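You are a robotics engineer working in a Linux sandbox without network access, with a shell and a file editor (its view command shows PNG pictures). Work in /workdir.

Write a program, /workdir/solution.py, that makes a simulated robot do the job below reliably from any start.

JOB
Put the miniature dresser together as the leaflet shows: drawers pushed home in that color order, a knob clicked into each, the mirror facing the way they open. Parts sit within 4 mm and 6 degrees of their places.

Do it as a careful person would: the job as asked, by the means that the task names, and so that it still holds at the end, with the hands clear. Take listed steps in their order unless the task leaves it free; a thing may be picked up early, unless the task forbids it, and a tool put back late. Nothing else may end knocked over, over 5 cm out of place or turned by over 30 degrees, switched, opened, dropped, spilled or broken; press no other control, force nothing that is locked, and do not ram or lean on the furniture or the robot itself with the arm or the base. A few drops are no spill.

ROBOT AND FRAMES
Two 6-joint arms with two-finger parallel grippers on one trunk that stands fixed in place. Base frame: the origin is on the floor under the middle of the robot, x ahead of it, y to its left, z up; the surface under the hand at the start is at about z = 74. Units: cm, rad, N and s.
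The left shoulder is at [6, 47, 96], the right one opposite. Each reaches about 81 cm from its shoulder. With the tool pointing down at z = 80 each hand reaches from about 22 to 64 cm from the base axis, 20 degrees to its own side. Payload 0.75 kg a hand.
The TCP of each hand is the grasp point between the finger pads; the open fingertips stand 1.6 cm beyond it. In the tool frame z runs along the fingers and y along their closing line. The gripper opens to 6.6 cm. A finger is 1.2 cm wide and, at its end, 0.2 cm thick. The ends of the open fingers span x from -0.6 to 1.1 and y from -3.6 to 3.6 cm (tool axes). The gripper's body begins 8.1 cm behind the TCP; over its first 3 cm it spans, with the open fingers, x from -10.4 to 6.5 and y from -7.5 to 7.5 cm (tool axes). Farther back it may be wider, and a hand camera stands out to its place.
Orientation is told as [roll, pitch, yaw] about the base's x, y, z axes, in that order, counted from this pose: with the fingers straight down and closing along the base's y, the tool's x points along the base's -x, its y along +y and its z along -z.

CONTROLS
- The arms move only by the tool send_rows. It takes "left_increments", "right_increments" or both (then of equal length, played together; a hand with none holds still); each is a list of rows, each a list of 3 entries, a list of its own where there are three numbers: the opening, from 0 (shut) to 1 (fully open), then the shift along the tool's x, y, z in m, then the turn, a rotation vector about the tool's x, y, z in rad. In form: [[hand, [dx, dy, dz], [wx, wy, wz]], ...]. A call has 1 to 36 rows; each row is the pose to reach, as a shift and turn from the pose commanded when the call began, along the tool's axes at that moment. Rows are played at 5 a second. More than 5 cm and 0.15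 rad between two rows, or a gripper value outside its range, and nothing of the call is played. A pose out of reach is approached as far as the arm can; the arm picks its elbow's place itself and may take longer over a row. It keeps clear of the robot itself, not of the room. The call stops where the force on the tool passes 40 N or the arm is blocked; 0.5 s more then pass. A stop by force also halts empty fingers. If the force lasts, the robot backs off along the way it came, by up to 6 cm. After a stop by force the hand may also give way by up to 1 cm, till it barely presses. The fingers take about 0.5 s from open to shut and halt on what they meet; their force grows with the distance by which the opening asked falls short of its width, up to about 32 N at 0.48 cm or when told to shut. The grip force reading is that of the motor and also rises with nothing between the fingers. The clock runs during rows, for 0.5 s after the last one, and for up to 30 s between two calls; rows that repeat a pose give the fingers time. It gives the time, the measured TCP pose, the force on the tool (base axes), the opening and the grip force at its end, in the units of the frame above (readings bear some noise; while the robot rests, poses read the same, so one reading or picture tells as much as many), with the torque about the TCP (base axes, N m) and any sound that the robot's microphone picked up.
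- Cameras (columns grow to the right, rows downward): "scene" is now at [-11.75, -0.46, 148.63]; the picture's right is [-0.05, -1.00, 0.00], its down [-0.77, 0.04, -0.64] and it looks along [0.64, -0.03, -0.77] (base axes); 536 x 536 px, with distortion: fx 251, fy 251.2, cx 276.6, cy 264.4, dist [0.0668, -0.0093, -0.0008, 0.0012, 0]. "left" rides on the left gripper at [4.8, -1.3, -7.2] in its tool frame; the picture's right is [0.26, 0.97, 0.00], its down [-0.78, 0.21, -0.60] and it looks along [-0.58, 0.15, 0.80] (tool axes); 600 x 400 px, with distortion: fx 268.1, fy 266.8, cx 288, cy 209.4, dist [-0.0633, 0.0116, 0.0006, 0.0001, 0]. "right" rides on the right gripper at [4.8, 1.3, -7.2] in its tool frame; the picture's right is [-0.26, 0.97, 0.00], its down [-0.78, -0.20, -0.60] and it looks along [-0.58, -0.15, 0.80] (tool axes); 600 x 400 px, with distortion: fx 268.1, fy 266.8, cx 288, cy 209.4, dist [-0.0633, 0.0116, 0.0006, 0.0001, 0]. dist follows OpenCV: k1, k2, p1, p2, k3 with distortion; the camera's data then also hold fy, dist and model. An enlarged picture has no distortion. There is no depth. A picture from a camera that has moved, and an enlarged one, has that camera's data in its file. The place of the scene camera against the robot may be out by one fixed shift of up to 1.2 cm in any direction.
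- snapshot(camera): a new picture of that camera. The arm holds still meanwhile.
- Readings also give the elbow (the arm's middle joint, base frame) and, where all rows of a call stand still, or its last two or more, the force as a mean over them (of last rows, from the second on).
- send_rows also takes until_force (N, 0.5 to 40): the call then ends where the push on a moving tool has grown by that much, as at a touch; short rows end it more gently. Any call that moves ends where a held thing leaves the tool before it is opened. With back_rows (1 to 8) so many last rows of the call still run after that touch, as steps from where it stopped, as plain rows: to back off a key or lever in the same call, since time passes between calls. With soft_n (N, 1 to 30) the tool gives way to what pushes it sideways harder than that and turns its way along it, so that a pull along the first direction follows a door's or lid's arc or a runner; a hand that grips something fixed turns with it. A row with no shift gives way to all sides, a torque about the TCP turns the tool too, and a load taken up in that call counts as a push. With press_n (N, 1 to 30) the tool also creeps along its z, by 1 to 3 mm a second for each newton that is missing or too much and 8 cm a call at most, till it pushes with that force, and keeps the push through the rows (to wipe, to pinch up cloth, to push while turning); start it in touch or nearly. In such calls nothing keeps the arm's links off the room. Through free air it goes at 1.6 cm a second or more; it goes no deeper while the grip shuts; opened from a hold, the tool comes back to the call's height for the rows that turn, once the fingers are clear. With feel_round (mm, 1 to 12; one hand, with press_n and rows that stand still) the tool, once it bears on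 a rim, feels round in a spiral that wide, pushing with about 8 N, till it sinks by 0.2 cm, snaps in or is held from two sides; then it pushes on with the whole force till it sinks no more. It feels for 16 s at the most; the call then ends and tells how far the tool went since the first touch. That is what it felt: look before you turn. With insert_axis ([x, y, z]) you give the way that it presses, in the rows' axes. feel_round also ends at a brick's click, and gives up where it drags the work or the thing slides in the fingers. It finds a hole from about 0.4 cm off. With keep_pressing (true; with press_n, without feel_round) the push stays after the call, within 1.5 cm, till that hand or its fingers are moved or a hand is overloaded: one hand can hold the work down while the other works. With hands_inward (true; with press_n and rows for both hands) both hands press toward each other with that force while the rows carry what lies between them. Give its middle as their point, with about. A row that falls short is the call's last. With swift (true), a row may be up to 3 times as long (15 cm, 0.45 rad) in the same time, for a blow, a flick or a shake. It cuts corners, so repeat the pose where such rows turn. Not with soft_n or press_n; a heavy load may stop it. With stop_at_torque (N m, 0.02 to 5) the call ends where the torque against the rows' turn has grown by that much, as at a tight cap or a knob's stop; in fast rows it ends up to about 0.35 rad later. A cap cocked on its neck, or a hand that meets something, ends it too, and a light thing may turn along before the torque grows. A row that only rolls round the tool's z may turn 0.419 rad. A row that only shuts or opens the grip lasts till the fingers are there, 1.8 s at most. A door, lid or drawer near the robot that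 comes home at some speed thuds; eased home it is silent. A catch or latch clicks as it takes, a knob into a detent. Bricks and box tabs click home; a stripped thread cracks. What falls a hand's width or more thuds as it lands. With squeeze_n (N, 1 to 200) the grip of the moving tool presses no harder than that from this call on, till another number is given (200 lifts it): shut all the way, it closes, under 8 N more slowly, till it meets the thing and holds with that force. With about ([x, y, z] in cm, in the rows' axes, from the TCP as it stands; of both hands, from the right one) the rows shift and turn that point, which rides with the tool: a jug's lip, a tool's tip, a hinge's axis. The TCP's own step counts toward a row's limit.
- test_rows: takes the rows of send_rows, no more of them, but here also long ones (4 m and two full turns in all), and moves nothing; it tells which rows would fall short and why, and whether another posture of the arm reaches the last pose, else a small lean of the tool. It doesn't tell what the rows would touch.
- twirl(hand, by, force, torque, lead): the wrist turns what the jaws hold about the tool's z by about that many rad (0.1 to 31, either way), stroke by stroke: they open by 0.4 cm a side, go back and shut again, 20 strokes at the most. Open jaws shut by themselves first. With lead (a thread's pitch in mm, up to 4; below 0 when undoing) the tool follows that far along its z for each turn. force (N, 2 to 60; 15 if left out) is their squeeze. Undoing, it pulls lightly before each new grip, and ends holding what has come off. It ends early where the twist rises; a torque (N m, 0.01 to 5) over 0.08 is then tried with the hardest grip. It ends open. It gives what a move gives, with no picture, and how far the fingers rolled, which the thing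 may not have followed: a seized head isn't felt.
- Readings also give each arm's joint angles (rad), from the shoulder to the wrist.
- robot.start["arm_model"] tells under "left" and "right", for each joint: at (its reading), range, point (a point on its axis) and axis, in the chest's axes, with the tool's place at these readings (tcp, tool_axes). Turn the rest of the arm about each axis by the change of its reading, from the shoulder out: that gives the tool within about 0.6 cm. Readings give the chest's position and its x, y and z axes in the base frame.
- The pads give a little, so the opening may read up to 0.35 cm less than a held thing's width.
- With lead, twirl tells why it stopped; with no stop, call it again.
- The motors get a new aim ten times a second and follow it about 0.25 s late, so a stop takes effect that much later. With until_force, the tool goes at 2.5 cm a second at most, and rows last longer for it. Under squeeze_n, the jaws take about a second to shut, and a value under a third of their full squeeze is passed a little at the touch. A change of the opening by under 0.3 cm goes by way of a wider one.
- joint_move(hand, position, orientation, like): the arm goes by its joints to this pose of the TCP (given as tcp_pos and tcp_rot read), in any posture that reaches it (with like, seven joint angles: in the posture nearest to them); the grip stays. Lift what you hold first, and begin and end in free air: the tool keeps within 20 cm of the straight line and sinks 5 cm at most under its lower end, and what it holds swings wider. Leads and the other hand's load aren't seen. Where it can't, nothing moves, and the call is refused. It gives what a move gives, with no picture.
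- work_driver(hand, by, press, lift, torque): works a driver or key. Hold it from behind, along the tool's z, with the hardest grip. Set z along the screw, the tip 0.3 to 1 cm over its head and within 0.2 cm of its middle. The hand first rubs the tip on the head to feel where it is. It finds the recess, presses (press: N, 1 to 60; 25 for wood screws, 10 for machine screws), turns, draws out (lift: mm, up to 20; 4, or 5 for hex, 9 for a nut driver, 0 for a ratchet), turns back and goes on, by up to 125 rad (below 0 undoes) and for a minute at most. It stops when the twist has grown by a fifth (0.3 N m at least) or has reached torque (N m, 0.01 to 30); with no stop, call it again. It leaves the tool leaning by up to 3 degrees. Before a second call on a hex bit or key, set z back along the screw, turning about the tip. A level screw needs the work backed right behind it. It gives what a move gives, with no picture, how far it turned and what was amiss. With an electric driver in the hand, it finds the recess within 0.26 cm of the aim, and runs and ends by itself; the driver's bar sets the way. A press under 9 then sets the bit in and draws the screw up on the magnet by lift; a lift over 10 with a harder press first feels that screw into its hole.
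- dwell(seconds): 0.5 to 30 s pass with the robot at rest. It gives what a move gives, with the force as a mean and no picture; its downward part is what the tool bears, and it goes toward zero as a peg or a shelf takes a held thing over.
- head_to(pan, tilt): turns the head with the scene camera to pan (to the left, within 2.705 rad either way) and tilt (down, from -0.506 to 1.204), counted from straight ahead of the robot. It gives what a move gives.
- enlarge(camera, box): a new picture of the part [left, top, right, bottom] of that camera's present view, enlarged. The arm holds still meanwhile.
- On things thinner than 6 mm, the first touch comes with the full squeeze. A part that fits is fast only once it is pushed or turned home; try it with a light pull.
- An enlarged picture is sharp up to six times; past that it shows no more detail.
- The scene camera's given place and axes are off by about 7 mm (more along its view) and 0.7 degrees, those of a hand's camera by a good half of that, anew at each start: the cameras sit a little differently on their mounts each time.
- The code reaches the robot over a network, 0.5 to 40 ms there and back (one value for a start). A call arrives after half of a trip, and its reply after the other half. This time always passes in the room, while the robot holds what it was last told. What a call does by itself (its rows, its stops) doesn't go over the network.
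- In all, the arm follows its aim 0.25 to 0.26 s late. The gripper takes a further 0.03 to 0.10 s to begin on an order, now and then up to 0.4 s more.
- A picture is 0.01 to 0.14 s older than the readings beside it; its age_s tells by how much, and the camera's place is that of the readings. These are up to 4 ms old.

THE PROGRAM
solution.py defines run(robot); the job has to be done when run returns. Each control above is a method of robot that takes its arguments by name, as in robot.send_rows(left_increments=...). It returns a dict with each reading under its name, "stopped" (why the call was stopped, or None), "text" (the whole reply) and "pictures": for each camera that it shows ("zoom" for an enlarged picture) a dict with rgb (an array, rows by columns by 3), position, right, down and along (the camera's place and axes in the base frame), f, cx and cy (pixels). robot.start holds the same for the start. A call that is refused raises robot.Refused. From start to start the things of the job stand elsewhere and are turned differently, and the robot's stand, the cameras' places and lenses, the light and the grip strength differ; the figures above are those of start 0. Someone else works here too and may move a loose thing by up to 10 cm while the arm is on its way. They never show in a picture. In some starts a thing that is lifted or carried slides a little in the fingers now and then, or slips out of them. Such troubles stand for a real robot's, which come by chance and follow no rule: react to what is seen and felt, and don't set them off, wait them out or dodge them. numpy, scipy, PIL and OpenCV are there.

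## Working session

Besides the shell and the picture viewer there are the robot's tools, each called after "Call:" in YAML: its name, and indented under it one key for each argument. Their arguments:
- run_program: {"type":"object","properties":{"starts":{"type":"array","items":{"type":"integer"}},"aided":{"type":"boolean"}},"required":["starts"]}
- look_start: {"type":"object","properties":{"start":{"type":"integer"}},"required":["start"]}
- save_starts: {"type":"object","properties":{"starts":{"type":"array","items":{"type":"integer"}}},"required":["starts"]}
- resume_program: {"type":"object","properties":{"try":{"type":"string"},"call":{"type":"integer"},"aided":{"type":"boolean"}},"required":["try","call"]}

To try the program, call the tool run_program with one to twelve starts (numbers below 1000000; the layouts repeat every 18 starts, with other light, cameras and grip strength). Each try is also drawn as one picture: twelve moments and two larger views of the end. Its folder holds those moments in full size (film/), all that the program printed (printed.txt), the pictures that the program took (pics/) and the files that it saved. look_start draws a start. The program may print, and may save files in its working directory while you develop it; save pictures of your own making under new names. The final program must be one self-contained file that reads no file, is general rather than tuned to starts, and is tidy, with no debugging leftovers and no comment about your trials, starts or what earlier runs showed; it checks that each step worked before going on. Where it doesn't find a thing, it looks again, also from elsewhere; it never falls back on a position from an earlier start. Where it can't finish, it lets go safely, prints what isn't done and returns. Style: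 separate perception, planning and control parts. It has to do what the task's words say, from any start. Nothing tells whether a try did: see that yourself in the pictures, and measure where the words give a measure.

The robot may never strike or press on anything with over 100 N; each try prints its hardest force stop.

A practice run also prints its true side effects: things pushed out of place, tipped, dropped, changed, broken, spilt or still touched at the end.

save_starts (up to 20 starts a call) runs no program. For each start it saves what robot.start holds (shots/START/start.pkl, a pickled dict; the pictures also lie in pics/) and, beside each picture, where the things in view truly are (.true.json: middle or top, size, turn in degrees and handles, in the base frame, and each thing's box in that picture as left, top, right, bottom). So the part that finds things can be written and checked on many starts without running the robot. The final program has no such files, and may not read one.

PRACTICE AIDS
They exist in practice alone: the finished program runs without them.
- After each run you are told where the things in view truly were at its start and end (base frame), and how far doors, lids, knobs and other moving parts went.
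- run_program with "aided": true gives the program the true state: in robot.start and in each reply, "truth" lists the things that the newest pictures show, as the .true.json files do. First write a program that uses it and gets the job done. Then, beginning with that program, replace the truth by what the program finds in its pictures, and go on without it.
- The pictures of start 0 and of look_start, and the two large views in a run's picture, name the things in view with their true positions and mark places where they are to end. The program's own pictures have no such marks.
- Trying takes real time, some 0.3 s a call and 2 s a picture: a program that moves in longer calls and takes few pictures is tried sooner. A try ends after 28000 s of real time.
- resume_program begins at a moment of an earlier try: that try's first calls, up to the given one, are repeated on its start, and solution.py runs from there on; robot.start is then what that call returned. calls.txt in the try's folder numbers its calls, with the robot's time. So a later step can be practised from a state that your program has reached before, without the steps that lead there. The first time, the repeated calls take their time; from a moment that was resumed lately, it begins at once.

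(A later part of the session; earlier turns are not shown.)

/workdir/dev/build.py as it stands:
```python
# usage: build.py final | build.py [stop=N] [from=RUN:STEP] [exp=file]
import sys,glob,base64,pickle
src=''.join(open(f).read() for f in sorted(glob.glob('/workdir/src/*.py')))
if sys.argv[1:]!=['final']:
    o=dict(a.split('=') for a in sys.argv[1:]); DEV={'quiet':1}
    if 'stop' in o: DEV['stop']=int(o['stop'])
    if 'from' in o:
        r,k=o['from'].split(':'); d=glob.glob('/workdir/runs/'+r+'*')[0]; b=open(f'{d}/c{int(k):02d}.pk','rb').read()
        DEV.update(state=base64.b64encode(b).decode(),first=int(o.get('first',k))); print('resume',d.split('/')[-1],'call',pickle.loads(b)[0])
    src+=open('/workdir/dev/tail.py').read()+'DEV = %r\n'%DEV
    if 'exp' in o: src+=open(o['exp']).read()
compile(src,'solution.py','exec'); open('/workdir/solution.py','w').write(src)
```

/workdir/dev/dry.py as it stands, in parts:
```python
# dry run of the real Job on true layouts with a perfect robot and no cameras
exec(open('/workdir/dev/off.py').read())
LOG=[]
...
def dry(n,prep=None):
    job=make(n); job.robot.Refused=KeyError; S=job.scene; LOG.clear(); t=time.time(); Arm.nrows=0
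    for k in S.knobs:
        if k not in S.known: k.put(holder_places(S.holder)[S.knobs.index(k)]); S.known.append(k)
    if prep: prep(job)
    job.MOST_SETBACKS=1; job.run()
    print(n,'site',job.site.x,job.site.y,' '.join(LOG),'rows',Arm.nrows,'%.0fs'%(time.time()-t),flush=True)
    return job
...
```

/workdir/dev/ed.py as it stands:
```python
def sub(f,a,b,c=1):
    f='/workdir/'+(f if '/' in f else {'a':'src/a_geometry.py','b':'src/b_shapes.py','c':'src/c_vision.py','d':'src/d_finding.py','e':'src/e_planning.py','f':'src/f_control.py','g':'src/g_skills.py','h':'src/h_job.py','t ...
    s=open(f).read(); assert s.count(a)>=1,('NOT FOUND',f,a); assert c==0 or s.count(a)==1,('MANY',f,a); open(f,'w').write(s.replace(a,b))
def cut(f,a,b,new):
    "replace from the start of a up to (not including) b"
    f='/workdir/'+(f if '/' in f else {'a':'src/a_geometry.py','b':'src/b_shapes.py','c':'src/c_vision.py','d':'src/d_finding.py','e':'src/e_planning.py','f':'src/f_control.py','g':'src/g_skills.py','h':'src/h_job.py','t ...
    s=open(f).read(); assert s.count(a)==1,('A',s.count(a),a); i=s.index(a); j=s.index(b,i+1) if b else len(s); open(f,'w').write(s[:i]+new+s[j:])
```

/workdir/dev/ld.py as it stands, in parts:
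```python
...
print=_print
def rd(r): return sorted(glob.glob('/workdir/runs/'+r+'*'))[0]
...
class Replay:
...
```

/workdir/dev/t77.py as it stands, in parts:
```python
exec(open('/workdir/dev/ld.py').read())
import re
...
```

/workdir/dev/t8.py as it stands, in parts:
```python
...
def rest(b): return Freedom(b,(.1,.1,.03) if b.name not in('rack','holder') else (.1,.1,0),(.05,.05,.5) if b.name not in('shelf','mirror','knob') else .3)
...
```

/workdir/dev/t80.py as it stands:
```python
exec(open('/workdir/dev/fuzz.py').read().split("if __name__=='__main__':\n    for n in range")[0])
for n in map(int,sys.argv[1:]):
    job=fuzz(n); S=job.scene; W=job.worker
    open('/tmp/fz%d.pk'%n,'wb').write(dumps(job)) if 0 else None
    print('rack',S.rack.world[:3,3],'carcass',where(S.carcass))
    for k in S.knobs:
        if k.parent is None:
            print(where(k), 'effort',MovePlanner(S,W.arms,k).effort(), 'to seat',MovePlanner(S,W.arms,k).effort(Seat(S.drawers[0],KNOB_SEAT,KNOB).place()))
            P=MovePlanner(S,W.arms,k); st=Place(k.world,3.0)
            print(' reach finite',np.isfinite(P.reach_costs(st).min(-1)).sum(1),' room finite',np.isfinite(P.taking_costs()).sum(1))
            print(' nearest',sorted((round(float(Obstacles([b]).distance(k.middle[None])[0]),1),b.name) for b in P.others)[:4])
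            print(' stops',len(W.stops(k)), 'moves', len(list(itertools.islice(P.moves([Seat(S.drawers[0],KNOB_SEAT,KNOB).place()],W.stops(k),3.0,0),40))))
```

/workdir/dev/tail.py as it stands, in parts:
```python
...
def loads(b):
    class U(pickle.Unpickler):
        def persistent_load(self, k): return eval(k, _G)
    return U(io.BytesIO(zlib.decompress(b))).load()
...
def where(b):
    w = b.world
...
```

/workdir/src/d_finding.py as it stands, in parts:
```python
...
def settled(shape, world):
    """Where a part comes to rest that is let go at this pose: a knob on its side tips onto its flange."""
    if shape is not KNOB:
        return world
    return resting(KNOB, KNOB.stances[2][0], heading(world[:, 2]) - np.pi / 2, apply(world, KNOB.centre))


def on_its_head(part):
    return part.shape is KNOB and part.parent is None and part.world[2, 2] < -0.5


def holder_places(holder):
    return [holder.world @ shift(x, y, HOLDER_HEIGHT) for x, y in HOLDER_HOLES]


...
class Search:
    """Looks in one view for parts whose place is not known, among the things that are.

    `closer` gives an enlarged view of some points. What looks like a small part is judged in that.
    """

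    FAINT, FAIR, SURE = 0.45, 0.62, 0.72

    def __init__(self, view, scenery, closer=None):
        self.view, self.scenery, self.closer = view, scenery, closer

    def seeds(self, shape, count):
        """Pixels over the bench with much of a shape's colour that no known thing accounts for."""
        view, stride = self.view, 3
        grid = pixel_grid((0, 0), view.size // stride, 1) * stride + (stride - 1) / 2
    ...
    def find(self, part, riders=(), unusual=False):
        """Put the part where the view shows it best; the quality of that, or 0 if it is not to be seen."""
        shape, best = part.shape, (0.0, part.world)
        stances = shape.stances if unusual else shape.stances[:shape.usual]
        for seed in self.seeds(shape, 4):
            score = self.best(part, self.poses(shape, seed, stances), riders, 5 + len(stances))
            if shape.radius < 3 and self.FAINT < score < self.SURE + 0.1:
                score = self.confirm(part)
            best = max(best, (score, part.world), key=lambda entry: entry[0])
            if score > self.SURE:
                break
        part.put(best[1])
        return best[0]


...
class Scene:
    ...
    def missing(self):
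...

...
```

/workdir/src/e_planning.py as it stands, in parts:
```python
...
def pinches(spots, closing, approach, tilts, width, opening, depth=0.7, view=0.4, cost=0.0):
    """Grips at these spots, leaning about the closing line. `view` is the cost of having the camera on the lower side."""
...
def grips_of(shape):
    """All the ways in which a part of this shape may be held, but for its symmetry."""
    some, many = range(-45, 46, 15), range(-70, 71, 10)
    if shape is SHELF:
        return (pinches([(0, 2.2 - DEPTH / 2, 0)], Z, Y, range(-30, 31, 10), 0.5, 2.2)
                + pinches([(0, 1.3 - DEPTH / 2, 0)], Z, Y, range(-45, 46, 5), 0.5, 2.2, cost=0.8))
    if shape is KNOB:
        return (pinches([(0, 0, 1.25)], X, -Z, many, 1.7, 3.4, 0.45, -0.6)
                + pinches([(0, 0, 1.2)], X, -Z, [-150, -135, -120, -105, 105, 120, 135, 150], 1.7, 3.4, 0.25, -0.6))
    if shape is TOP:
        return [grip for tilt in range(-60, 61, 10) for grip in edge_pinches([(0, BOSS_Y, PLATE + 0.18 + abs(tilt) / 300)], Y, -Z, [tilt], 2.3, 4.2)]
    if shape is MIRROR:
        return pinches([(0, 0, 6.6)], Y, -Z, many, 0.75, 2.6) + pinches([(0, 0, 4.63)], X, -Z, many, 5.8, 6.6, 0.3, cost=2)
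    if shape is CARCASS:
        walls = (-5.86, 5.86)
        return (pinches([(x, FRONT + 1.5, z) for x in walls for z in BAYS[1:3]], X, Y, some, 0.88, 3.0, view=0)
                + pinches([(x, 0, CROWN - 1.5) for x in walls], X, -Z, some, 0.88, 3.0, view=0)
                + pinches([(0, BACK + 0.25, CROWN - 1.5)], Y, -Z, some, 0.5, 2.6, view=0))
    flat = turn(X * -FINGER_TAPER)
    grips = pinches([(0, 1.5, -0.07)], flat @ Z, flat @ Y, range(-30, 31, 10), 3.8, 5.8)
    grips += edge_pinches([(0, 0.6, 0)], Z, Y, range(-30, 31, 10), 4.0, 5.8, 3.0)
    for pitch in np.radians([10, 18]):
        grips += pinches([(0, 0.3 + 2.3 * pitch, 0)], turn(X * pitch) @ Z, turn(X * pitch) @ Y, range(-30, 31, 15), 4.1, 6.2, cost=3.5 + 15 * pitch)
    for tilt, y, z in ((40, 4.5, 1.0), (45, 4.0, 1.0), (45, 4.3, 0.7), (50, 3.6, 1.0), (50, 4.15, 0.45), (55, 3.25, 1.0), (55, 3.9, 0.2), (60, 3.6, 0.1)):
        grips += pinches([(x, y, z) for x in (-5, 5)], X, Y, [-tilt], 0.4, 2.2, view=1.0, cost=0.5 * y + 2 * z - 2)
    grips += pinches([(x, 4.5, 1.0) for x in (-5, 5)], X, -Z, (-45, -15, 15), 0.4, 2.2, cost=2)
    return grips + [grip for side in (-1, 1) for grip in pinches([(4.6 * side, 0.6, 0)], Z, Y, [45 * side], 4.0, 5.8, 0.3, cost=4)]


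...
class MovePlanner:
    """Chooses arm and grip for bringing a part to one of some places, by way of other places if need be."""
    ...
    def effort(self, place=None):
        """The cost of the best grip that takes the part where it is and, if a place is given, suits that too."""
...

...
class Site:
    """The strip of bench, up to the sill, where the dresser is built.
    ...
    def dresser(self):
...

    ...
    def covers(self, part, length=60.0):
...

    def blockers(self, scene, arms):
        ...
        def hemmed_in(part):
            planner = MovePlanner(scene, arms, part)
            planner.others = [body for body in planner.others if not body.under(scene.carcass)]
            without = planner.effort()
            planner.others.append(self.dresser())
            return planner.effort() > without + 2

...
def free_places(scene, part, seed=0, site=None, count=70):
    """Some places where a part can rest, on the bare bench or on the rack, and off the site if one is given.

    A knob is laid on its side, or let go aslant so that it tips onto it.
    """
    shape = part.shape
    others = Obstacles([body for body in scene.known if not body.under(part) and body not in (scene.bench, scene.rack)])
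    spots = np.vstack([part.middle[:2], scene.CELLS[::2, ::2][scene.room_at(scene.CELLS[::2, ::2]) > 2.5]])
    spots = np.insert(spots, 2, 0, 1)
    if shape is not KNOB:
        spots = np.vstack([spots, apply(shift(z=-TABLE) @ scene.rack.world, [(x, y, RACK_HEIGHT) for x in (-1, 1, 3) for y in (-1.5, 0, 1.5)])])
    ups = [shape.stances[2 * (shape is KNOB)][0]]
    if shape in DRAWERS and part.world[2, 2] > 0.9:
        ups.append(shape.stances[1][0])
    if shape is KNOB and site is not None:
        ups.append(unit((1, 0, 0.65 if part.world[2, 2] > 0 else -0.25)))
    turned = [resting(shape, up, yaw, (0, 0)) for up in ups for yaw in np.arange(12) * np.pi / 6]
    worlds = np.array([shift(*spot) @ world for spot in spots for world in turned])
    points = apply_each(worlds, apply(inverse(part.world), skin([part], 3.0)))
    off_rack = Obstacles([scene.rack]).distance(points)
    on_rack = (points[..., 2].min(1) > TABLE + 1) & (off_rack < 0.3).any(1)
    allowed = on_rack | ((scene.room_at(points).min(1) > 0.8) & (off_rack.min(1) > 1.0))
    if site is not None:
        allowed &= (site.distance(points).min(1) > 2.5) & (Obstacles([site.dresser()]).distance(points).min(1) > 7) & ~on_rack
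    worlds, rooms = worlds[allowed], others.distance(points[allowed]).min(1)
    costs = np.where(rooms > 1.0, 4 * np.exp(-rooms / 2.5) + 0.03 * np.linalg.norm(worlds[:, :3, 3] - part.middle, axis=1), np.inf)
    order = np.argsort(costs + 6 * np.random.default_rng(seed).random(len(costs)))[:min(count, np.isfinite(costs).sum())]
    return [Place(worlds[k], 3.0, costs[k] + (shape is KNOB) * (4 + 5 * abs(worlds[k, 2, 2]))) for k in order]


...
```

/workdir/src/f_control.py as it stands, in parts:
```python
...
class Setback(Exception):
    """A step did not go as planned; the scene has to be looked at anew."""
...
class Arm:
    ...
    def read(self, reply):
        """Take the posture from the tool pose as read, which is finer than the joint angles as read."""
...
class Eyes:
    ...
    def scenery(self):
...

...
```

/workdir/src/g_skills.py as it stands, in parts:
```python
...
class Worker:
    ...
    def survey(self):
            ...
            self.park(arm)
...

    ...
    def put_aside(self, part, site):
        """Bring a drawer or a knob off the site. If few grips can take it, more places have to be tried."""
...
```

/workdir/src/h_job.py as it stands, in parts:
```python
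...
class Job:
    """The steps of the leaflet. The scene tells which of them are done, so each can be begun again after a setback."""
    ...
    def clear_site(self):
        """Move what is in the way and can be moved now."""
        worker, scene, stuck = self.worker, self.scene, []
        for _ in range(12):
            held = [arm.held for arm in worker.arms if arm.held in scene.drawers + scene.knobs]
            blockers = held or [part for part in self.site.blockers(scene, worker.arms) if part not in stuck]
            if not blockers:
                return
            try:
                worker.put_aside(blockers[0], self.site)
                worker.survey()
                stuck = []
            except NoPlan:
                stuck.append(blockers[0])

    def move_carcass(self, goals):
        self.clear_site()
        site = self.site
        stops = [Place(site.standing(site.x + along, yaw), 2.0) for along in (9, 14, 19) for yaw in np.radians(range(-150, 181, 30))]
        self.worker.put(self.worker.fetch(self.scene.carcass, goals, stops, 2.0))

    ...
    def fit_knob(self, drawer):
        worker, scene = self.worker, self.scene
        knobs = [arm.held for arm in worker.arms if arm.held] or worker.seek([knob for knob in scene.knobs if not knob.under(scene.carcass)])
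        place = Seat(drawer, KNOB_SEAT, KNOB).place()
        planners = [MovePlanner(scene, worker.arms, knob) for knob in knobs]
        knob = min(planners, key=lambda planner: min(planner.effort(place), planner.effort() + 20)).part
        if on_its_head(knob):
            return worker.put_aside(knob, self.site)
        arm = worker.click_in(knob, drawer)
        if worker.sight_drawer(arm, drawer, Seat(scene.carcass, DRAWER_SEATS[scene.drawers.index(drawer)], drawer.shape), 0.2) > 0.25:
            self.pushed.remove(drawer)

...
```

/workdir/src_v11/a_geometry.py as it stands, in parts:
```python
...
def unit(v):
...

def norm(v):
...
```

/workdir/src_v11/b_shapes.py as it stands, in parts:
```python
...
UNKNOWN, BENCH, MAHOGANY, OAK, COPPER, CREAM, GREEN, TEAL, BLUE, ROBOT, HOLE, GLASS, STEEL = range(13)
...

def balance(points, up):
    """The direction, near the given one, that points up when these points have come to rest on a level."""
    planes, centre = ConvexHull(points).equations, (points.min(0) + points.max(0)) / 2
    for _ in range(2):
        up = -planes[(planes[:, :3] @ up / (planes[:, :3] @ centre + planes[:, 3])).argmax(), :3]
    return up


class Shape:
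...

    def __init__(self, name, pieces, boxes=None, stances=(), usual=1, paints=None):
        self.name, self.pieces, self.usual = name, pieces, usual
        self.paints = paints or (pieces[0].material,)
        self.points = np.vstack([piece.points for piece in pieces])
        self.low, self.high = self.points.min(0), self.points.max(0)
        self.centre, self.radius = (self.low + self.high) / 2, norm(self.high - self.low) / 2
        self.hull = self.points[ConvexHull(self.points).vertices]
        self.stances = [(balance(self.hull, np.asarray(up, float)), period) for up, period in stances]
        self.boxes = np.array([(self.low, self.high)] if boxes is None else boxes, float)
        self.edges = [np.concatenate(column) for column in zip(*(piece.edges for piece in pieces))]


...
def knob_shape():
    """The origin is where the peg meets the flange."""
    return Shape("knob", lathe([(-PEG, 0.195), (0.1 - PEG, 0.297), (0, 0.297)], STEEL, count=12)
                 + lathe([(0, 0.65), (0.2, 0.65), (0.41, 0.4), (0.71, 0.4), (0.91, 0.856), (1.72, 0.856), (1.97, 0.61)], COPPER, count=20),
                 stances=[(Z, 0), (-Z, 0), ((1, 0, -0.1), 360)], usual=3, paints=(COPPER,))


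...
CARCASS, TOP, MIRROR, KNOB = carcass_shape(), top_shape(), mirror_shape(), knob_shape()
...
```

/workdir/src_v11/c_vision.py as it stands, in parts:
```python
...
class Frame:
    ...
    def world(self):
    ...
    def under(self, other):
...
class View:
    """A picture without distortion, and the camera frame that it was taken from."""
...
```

```bash
cd /workdir; cat > /tmp/e6.py <<'E'
exec(open('/workdir/dev/ed.py').read())
sub('b','''def balance(points, up):
    """The direction, near the given one, that points up when these points have come to rest on a level."""
    planes, centre = ConvexHull(points).equations, (points.min(0) + points.max(0)) / 2
''','''def balance(points, centre, up):
    """The direction, near the given one, that points up when points with their weight at this centre have come to rest."""
    planes = ConvexHull(points).equations
''')
sub('b','usual=1, paints=None):','usual=1, paints=None, weight=None):')
sub('b','balance(self.hull, np.asarray(up, float))','balance(self.hull, self.centre if weight is None else weight, np.asarray(up, float))')
sub('b','((1, 0, -0.1), 360)], usual=3, paints=(COPPER,))','(X, 360)], usual=3, paints=(COPPER,), weight=1.1 * Z)')
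cut('d','''

def on_its_head''','\n\ndef holder_places','')
sub('d','a knob on its side tips onto its flange','a knob tips onto its side')
sub('e','''        ups.append(unit((1, 0, 0.65 if part.world[2, 2] > 0 else -0.25)))''','''        ups.append(unit((1, 0, 0.6)))''')
sub('h','''        if on_its_head(knob):
            return worker.put_aside(knob, self.site)
''','')
sub('e','''        return (pinches([(0, 0, 1.25)], X, -Z, many, 1.7, 3.4, 0.45, -0.6)
''','''        return (pinches([(0, 0, 1.25)], X, -Z, range(-40, 41, 10), 1.7, 3.4, 0.45, -0.6)
                + pinches([(0, 0, 1.25)], X, -Z, [-70, -60, -50, 50, 60, 70], 1.7, 3.4, 0.36, -0.6)
''')
E
python /tmp/e6.py; grep -n "def settled" -B3 -A10 src/d_finding.py; cat > dev/t84.py <<'E'
exec(open('/workdir/dev/ld.py').read())
print(KNOB.stances)
for r in ('028_start5','028_start13'):
    n=sorted(glob.glob(rd(r)+'/s0*.pk'))[-1]; b,pics,truth=pickle.load(open(n,'rb')); job=loads(b); E=job.worker.eyes; S=job.scene
    P=Replay(pics).pics; views=[View(p,E.camera,E.palette) for p in P]; zs=iter(views[1:])
    k=S.missing()[0]; se=Search(views[0],E.scenery(),lambda pts:next(zs)); 
    c=Search.confirm
    def conf(s,p):
        a=sys._getframe(1).f_locals['score']; q=c(s,p); print('  confirm',a,q,where(p)); return q
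    Search.confirm=conf
    try: print(r,se.find(k),where(k))
    except StopIteration: pass
    Search.confirm=c
E
python dev/t84.py
```

```text
84-    return pose(rotation, (spot[0] - middle[0], spot[1] - middle[1], level - (shape.hull @ rotation[2]).min()))
85-
86-
87:def settled(shape, world):
88-    """Where a part comes to rest that is let go at this pose: a knob tips onto its side."""
89-    if shape is not KNOB:
90-        return world
91-    return resting(KNOB, KNOB.stances[2][0], heading(world[:, 2]) - np.pi / 2, apply(world, KNOB.centre))
92-
93-
94-def holder_places(holder):
95-    return [holder.world @ shift(x, y, HOLDER_HEIGHT) for x, y in HOLDER_HOLES]
96-
97-
[(array([0., 0., 1.]), 0), (array([ 0.,  0., -1.]), 0), (array([1., 0., 0.]), 360)]
  confirm 0.6466467926330377 0.788112570546019 knob [ 34.1 -22.   74.8] z[-0.04  1.   -0.  ] x[0. 0. 1.]
028_start5 0.788112570546019 knob [ 34.1 -22.   74.8] z[-0.04  1.   -0.  ] x[0. 0. 1.]
  confirm 0.8016869866219265 0.8386750025628986 knob [ 46.5 -26.7  74.8] z[ 1.    0.03 -0.  ] x[0. 0. 1.]
028_start13 0.8386750025628986 knob [ 46.5 -26.7  74.8] z[ 1.    0.03 -0.  ] x[0. 0. 1.]
```

```bash
cd /workdir; cat > /tmp/e7.py <<'E'
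exec(open('/workdir/dev/ed.py').read())
sub('d','0.45, 0.62, 0.72','0.45, 0.62, 0.7')
sub('d','self.FAINT < score < self.SURE + 0.1','self.FAINT < score < self.SURE + 0.12')
sub('e','''    costs = np.where(rooms > 1.0, 4 * np.exp(-rooms / 2.5) + 0.03 * np.linalg.norm(worlds[:, :3, 3] - part.middle, axis=1), np.inf)
''','''    costs = np.where(rooms > 1.0, 4 * np.exp(-rooms / 2.5) + 0.03 * np.linalg.norm(worlds[:, :3, 3] - part.middle, axis=1), np.inf)
    costs += 0.3 * np.maximum(worlds[:, 0, 3] - scene.sill.world[0, 3] + 11, 0)
''')
cut('h','        worker, scene, stuck = self.worker','    def move_carcass','''        worker, scene, stuck, moves = self.worker, self.scene, [], []
        while True:
            held = [arm.held for arm in worker.arms if arm.held in scene.drawers + scene.knobs]
            blockers = held or [part for part in self.site.blockers(scene, worker.arms) if part not in stuck and moves.count(part) < 2]
            if not blockers:
                return
            try:
                worker.put_aside(blockers[0], self.site)
            except NoPlan:
                if held:
                    raise
                stuck.append(blockers[0])
            else:
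                worker.survey()
                stuck, moves = [], moves + blockers[:1]

''')
sub('dev/off.py','',''  ,0) if 0 else None
E
python /tmp/e7.py; export OMP_NUM_THREADS=1 OPENBLAS_NUM_THREADS=1; (python dev/dry.py 5 7 12 13 9 10 11 14 > /tmp/d1.txt 2>&1 &) ; for s in 3 9 10 11 19 18; do timeout 200 python dev/fuzz.py $s $((s+1)); done | cut -c1-250; cat /tmp/d1.txt
```

```text
3 BAD site (21.0, 3.0) teL knR caL shR shR shR knR caR toR* toR crL grL teL* teLw-0.4 blLw0.5 knR <moved> knR knR knR* knR 60s ["fit the cream drawer's knob: no way to move the knob"] 
9 OK  site (26.0, 2.0) grL blL knR caL shR shR shR caL toR <moved> toR* toR crL grL teL* teLw-0.4 blLw0.5 knR knR knR knR* knR miR 46s  
10 OK  site (26.0, 2.0) teL knR caR shR shR shR caL toR crL grLs teL* teLw-0.4 blL* blLw0.5 knR <moved> knR knR knR knL* knL miR 54s  
11 OK  site (21.0, -8.0) crL blL caR <moved> caR shR shR shR caR toR crL grL teL* teLw-0.4 blLw0.5 knR knR knR knR* knR miR 45s  
19 OK  site (29.0, 1.0) teL knR caL shR shR shR caR toR crL grL teLw-0.4 blL* <moved> blL* blLw0.2 knR knR knR knR* knL miR 49s  
18 OK  site (21.0, 2.0) caL* caL shR shR shR knL(16s) caR toR crL grL teL* teLw-0.4 blL* blLw0.5 knR knR <moved> knR knR knL miR 65s  
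The dresser is together.
5 site 21.0 2.0 crLs blR knR caL shR shR shR caL toR* toR crL grL teLp* teLw-0.4 blRw0.5 knR knR knR knR miR rows 2765 48s
The dresser is together.
7 site 21.0 -1.0 crL teL caR shR shR shR caR toR* toR crL grL teL* teRw-0.4 blLw0.5 knR knR knR knR* knR miR rows 2804 45s
The dresser is together.
12 site 26.0 2.0 blL knR caL* caL shR shR shR caL toR* toR crLs grL teLw0.5 blL* blLw0.5 knR knR knR knR* knR miR rows 2836 54s
The dresser is together.
13 site 26.0 7.0 grL blL blL knR caL shR shR shR blL blL caL toR* toR crL grL teL* teLw-0.4 blL* blLw0.5 knR knR knR knR* knR miR rows 3168 54s
The dresser is together.
9 site 21.0 -3.0 knR caR shR shR shR caR toR* toR crL grL teL* teLw0.5 blL* blLw0.5 knR knR knR knR miR rows 2673 51s
The dresser is together.
10 site 26.0 2.0 crL blR knR knR caL shR shR shR caL toR* toR crL grLw-0.4 teL* teLw-0.4 blR* blRw0.5 knR knR knR knR miR rows 2945 59s
```

```bash
cd /workdir; cat /tmp/d1.txt | grep -v "is together"; ps aux | grep dry | head -3; grep -n "def clear_site" -A22 src/h_job.py
```

```text
5 site 21.0 2.0 crLs blR knR caL shR shR shR caL toR* toR crL grL teLp* teLw-0.4 blRw0.5 knR knR knR knR miR rows 2765 48s
7 site 21.0 -1.0 crL teL caR shR shR shR caR toR* toR crL grL teL* teRw-0.4 blLw0.5 knR knR knR knR* knR miR rows 2804 45s
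12 site 26.0 2.0 blL knR caL* caL shR shR shR caL toR* toR crLs grL teLw0.5 blL* blLw0.5 knR knR knR knR* knR miR rows 2836 54s
13 site 26.0 7.0 grL blL blL knR caL shR shR shR blL blL caL toR* toR crL grL teL* teLw-0.4 blL* blLw0.5 knR knR knR knR* knR miR rows 3168 54s
9 site 21.0 -3.0 knR caR shR shR shR caR toR* toR crL grL teL* teLw0.5 blL* blLw0.5 knR knR knR knR miR rows 2673 51s
10 site 26.0 2.0 crL blR knR knR caL shR shR shR caL toR* toR crL grLw-0.4 teL* teLw-0.4 blR* blRw0.5 knR knR knR knR miR rows 2945 59s
11 site 26.0 2.0 caL* caL shR shR shR knR caL toR* toR crL grL teLp* teLw0.5 blL* blLw0.5 knR knR knR knR miR rows 2712 42s
14 site 21.0 7.0 crLs knR caL shR shR shR caL toR* toL crL grL teLw0.2 blLw0.5 knR knR knR knR miR rows 2526 44s
agent    10160  0.0  0.0   4320  2676 ?        S    06:57   0:00 grep dry
49:    def clear_site(self):
50-        """Move what is in the way and can be moved now."""
51-        worker, scene, stuck, moves = self.worker, self.scene, [], []
52-        while True:
53-            held = [arm.held for arm in worker.arms if arm.held in scene.drawers + scene.knobs]
54-            blockers = held or [part for part in self.site.blockers(scene, worker.arms) if part not in stuck and moves.count(part) < 2]
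55-            if not blockers:
56-                return
57-            try:
58-                worker.put_aside(blockers[0], self.site)
59-            except NoPlan:
60-                if held:
61-                    raise
62-                stuck.append(blockers[0])
63-            else:
64-                worker.survey()
65-                stuck, moves = [], moves + blockers[:1]
66-
67-    def move_carcass(self, goals):
68-        self.clear_site()
69-        site = self.site
70-        stops = [Place(site.standing(site.x + along, yaw), 2.0) for along in (9, 14, 19) for yaw in np.radians(range(-150, 181, 30))]
71-        self.worker.put(self.worker.fetch(self.scene.carcass, goals, stops, 2.0))
```

```bash
cd /workdir; cat > dev/t85.py <<'E'
exec(open('/workdir/dev/dry.py').read().split("if __name__")[0])
bl=Site.blockers
def blockers(s,scene,arms):
    r=bl(s,scene,arms)
    for part in r:
        if not s.covers(part):
            P=MovePlanner(scene,arms,part); P.others=[b for b in P.others if not b.under(scene.carcass)]; a=P.effort(); P.others.append(s.dresser())
            print('  hemmed',where(part),'%.1f %.1f'%(a,P.effort()))
    return r
Site.blockers=blockers
Job.fit_top=lambda s:(_ for _ in ()).throw(Setback('stop'))
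for n in map(int,sys.argv[1:]): dry(n)
E
export OMP_NUM_THREADS=1 OPENBLAS_NUM_THREADS=1; (python dev/t80.py 3 > /tmp/f1.txt 2>&1 &); python dev/t85.py 13 10 5 3 2 | grep -v "^Not\|fit the top" | cut -c1-200 | uniq; cat /tmp/f1.txt
```

```text
  hemmed blue [47.6 21.5 78.4] z[ 0.41 -0.91  0.  ] x[-0.91 -0.41  0.  ] 0.2 3.1
  hemmed blue [50.5 24.5 78.5] z[-0. -1.  0.] x[-1.  0.  0.] 0.2 2.4
13 site 26.0 7.0 grL blL blL knR caL shR shR shR blL blL caL rows 1160 21s
  hemmed knob [46.6 -8.3 75.4] z[0. 0. 1.] x[-0.05  1.    0.  ] 1.1 3.7
  hemmed knob [ 42.1 -10.6  75.4] z[0. 0. 1.] x[0.64 0.77 0.  ] 0.5 3.5
  hemmed knob [46.6 -8.3 75.4] z[0. 0. 1.] x[-0.05  1.    0.  ] 0.5 inf
10 site 26.0 2.0 crL blR knR knR caL shR shR shR caL rows 1046 24s
5 site 21.0 2.0 crLs blR knR caL shR shR shR caL rows 933 18s
  hemmed teal [50.   4.  78.4] z[-0.03  1.    0.  ] x[1.   0.03 0.  ] 0.9 inf
  hemmed teal [50.   4.  78.4] z[-0.03  1.    0.  ] x[1.   0.03 0.  ] 0.7 inf
3 site 26.0 -7.0 crR teL knR caR shR shR shR caR rows 984 17s
2 site 21.0 -6.0 crL grL caR shR shR shR caR rows 872 14s
3 BAD site (21.0, 3.0) teL knR caL shR shR shR knR caR toR* toR crL grL teL* teLw-0.4 blLw0.5 knR <moved> knR knR knR* knR 58s ["fit the cream drawer's knob: no way to move the knob"] 
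rack [ 42.88 -18.7   74.  ] carcass carcass [45.5  3.  85.7] z[0. 0. 1.] x[ 0. -1.  0.]
knob [ 37.7 -39.8  74.8] z[-0.99 -0.15  0.  ] x[0. 0. 1.] effort inf to seat inf
 reach finite [ 0 26]  room finite [0 0]
 nearest [(0.8, 'bench'), (2.4, 'holder'), (8.0, 'blue'), (8.0, 'carcass')]
 stops 74 moves 0
```

```bash
cd /workdir; cat > /tmp/e8.py <<'E'
exec(open('/workdir/dev/ed.py').read())
sub('e','1.7, 3.4, ','1.7, 3.0, ',0)
sub('e','return planner.effort() > without + 2','return planner.effort() > without + (2 if part.shape is KNOB else 4)')
E
python /tmp/e8.py; export OMP_NUM_THREADS=1 OPENBLAS_NUM_THREADS=1; (python dev/dry.py 13 15 16 17 8 0 1 2 3 4 6 > /tmp/d1.txt 2>&1 &) ; (python dev/fuzz.py 32 60 > /tmp/f2.txt 2>&1 &); cp -r src src_v12; python dev/build.py; sleep 200; grep -v "is together" /tmp/d1.txt
```

```text
13 site 26.0 7.0 grL knR caL shR shR shR caL toR* toR crL grL teL* teLw-0.4 blL* blLw0.5 knR knR knR knR* knR miR rows 2803 49s
15 site 26.0 2.0 blL knR caL* caL shR shR shR caL toR* toR crL grL teLp* teLw0.5 blL* blLw0.5 knR knR knR knR miR rows 2836 44s
16 site 21.0 -1.0 caR shR shR shR crR caR toR crR grL teLw0.5 blLw0.5 knR knR knR knR miR rows 2403 33s
17 site 26.0 2.0 blL knR knR caL shR shR shR caL toR* toR crL grL teLw0.5 blLw0.5 knR knR knR knR miR rows 2654 50s
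```

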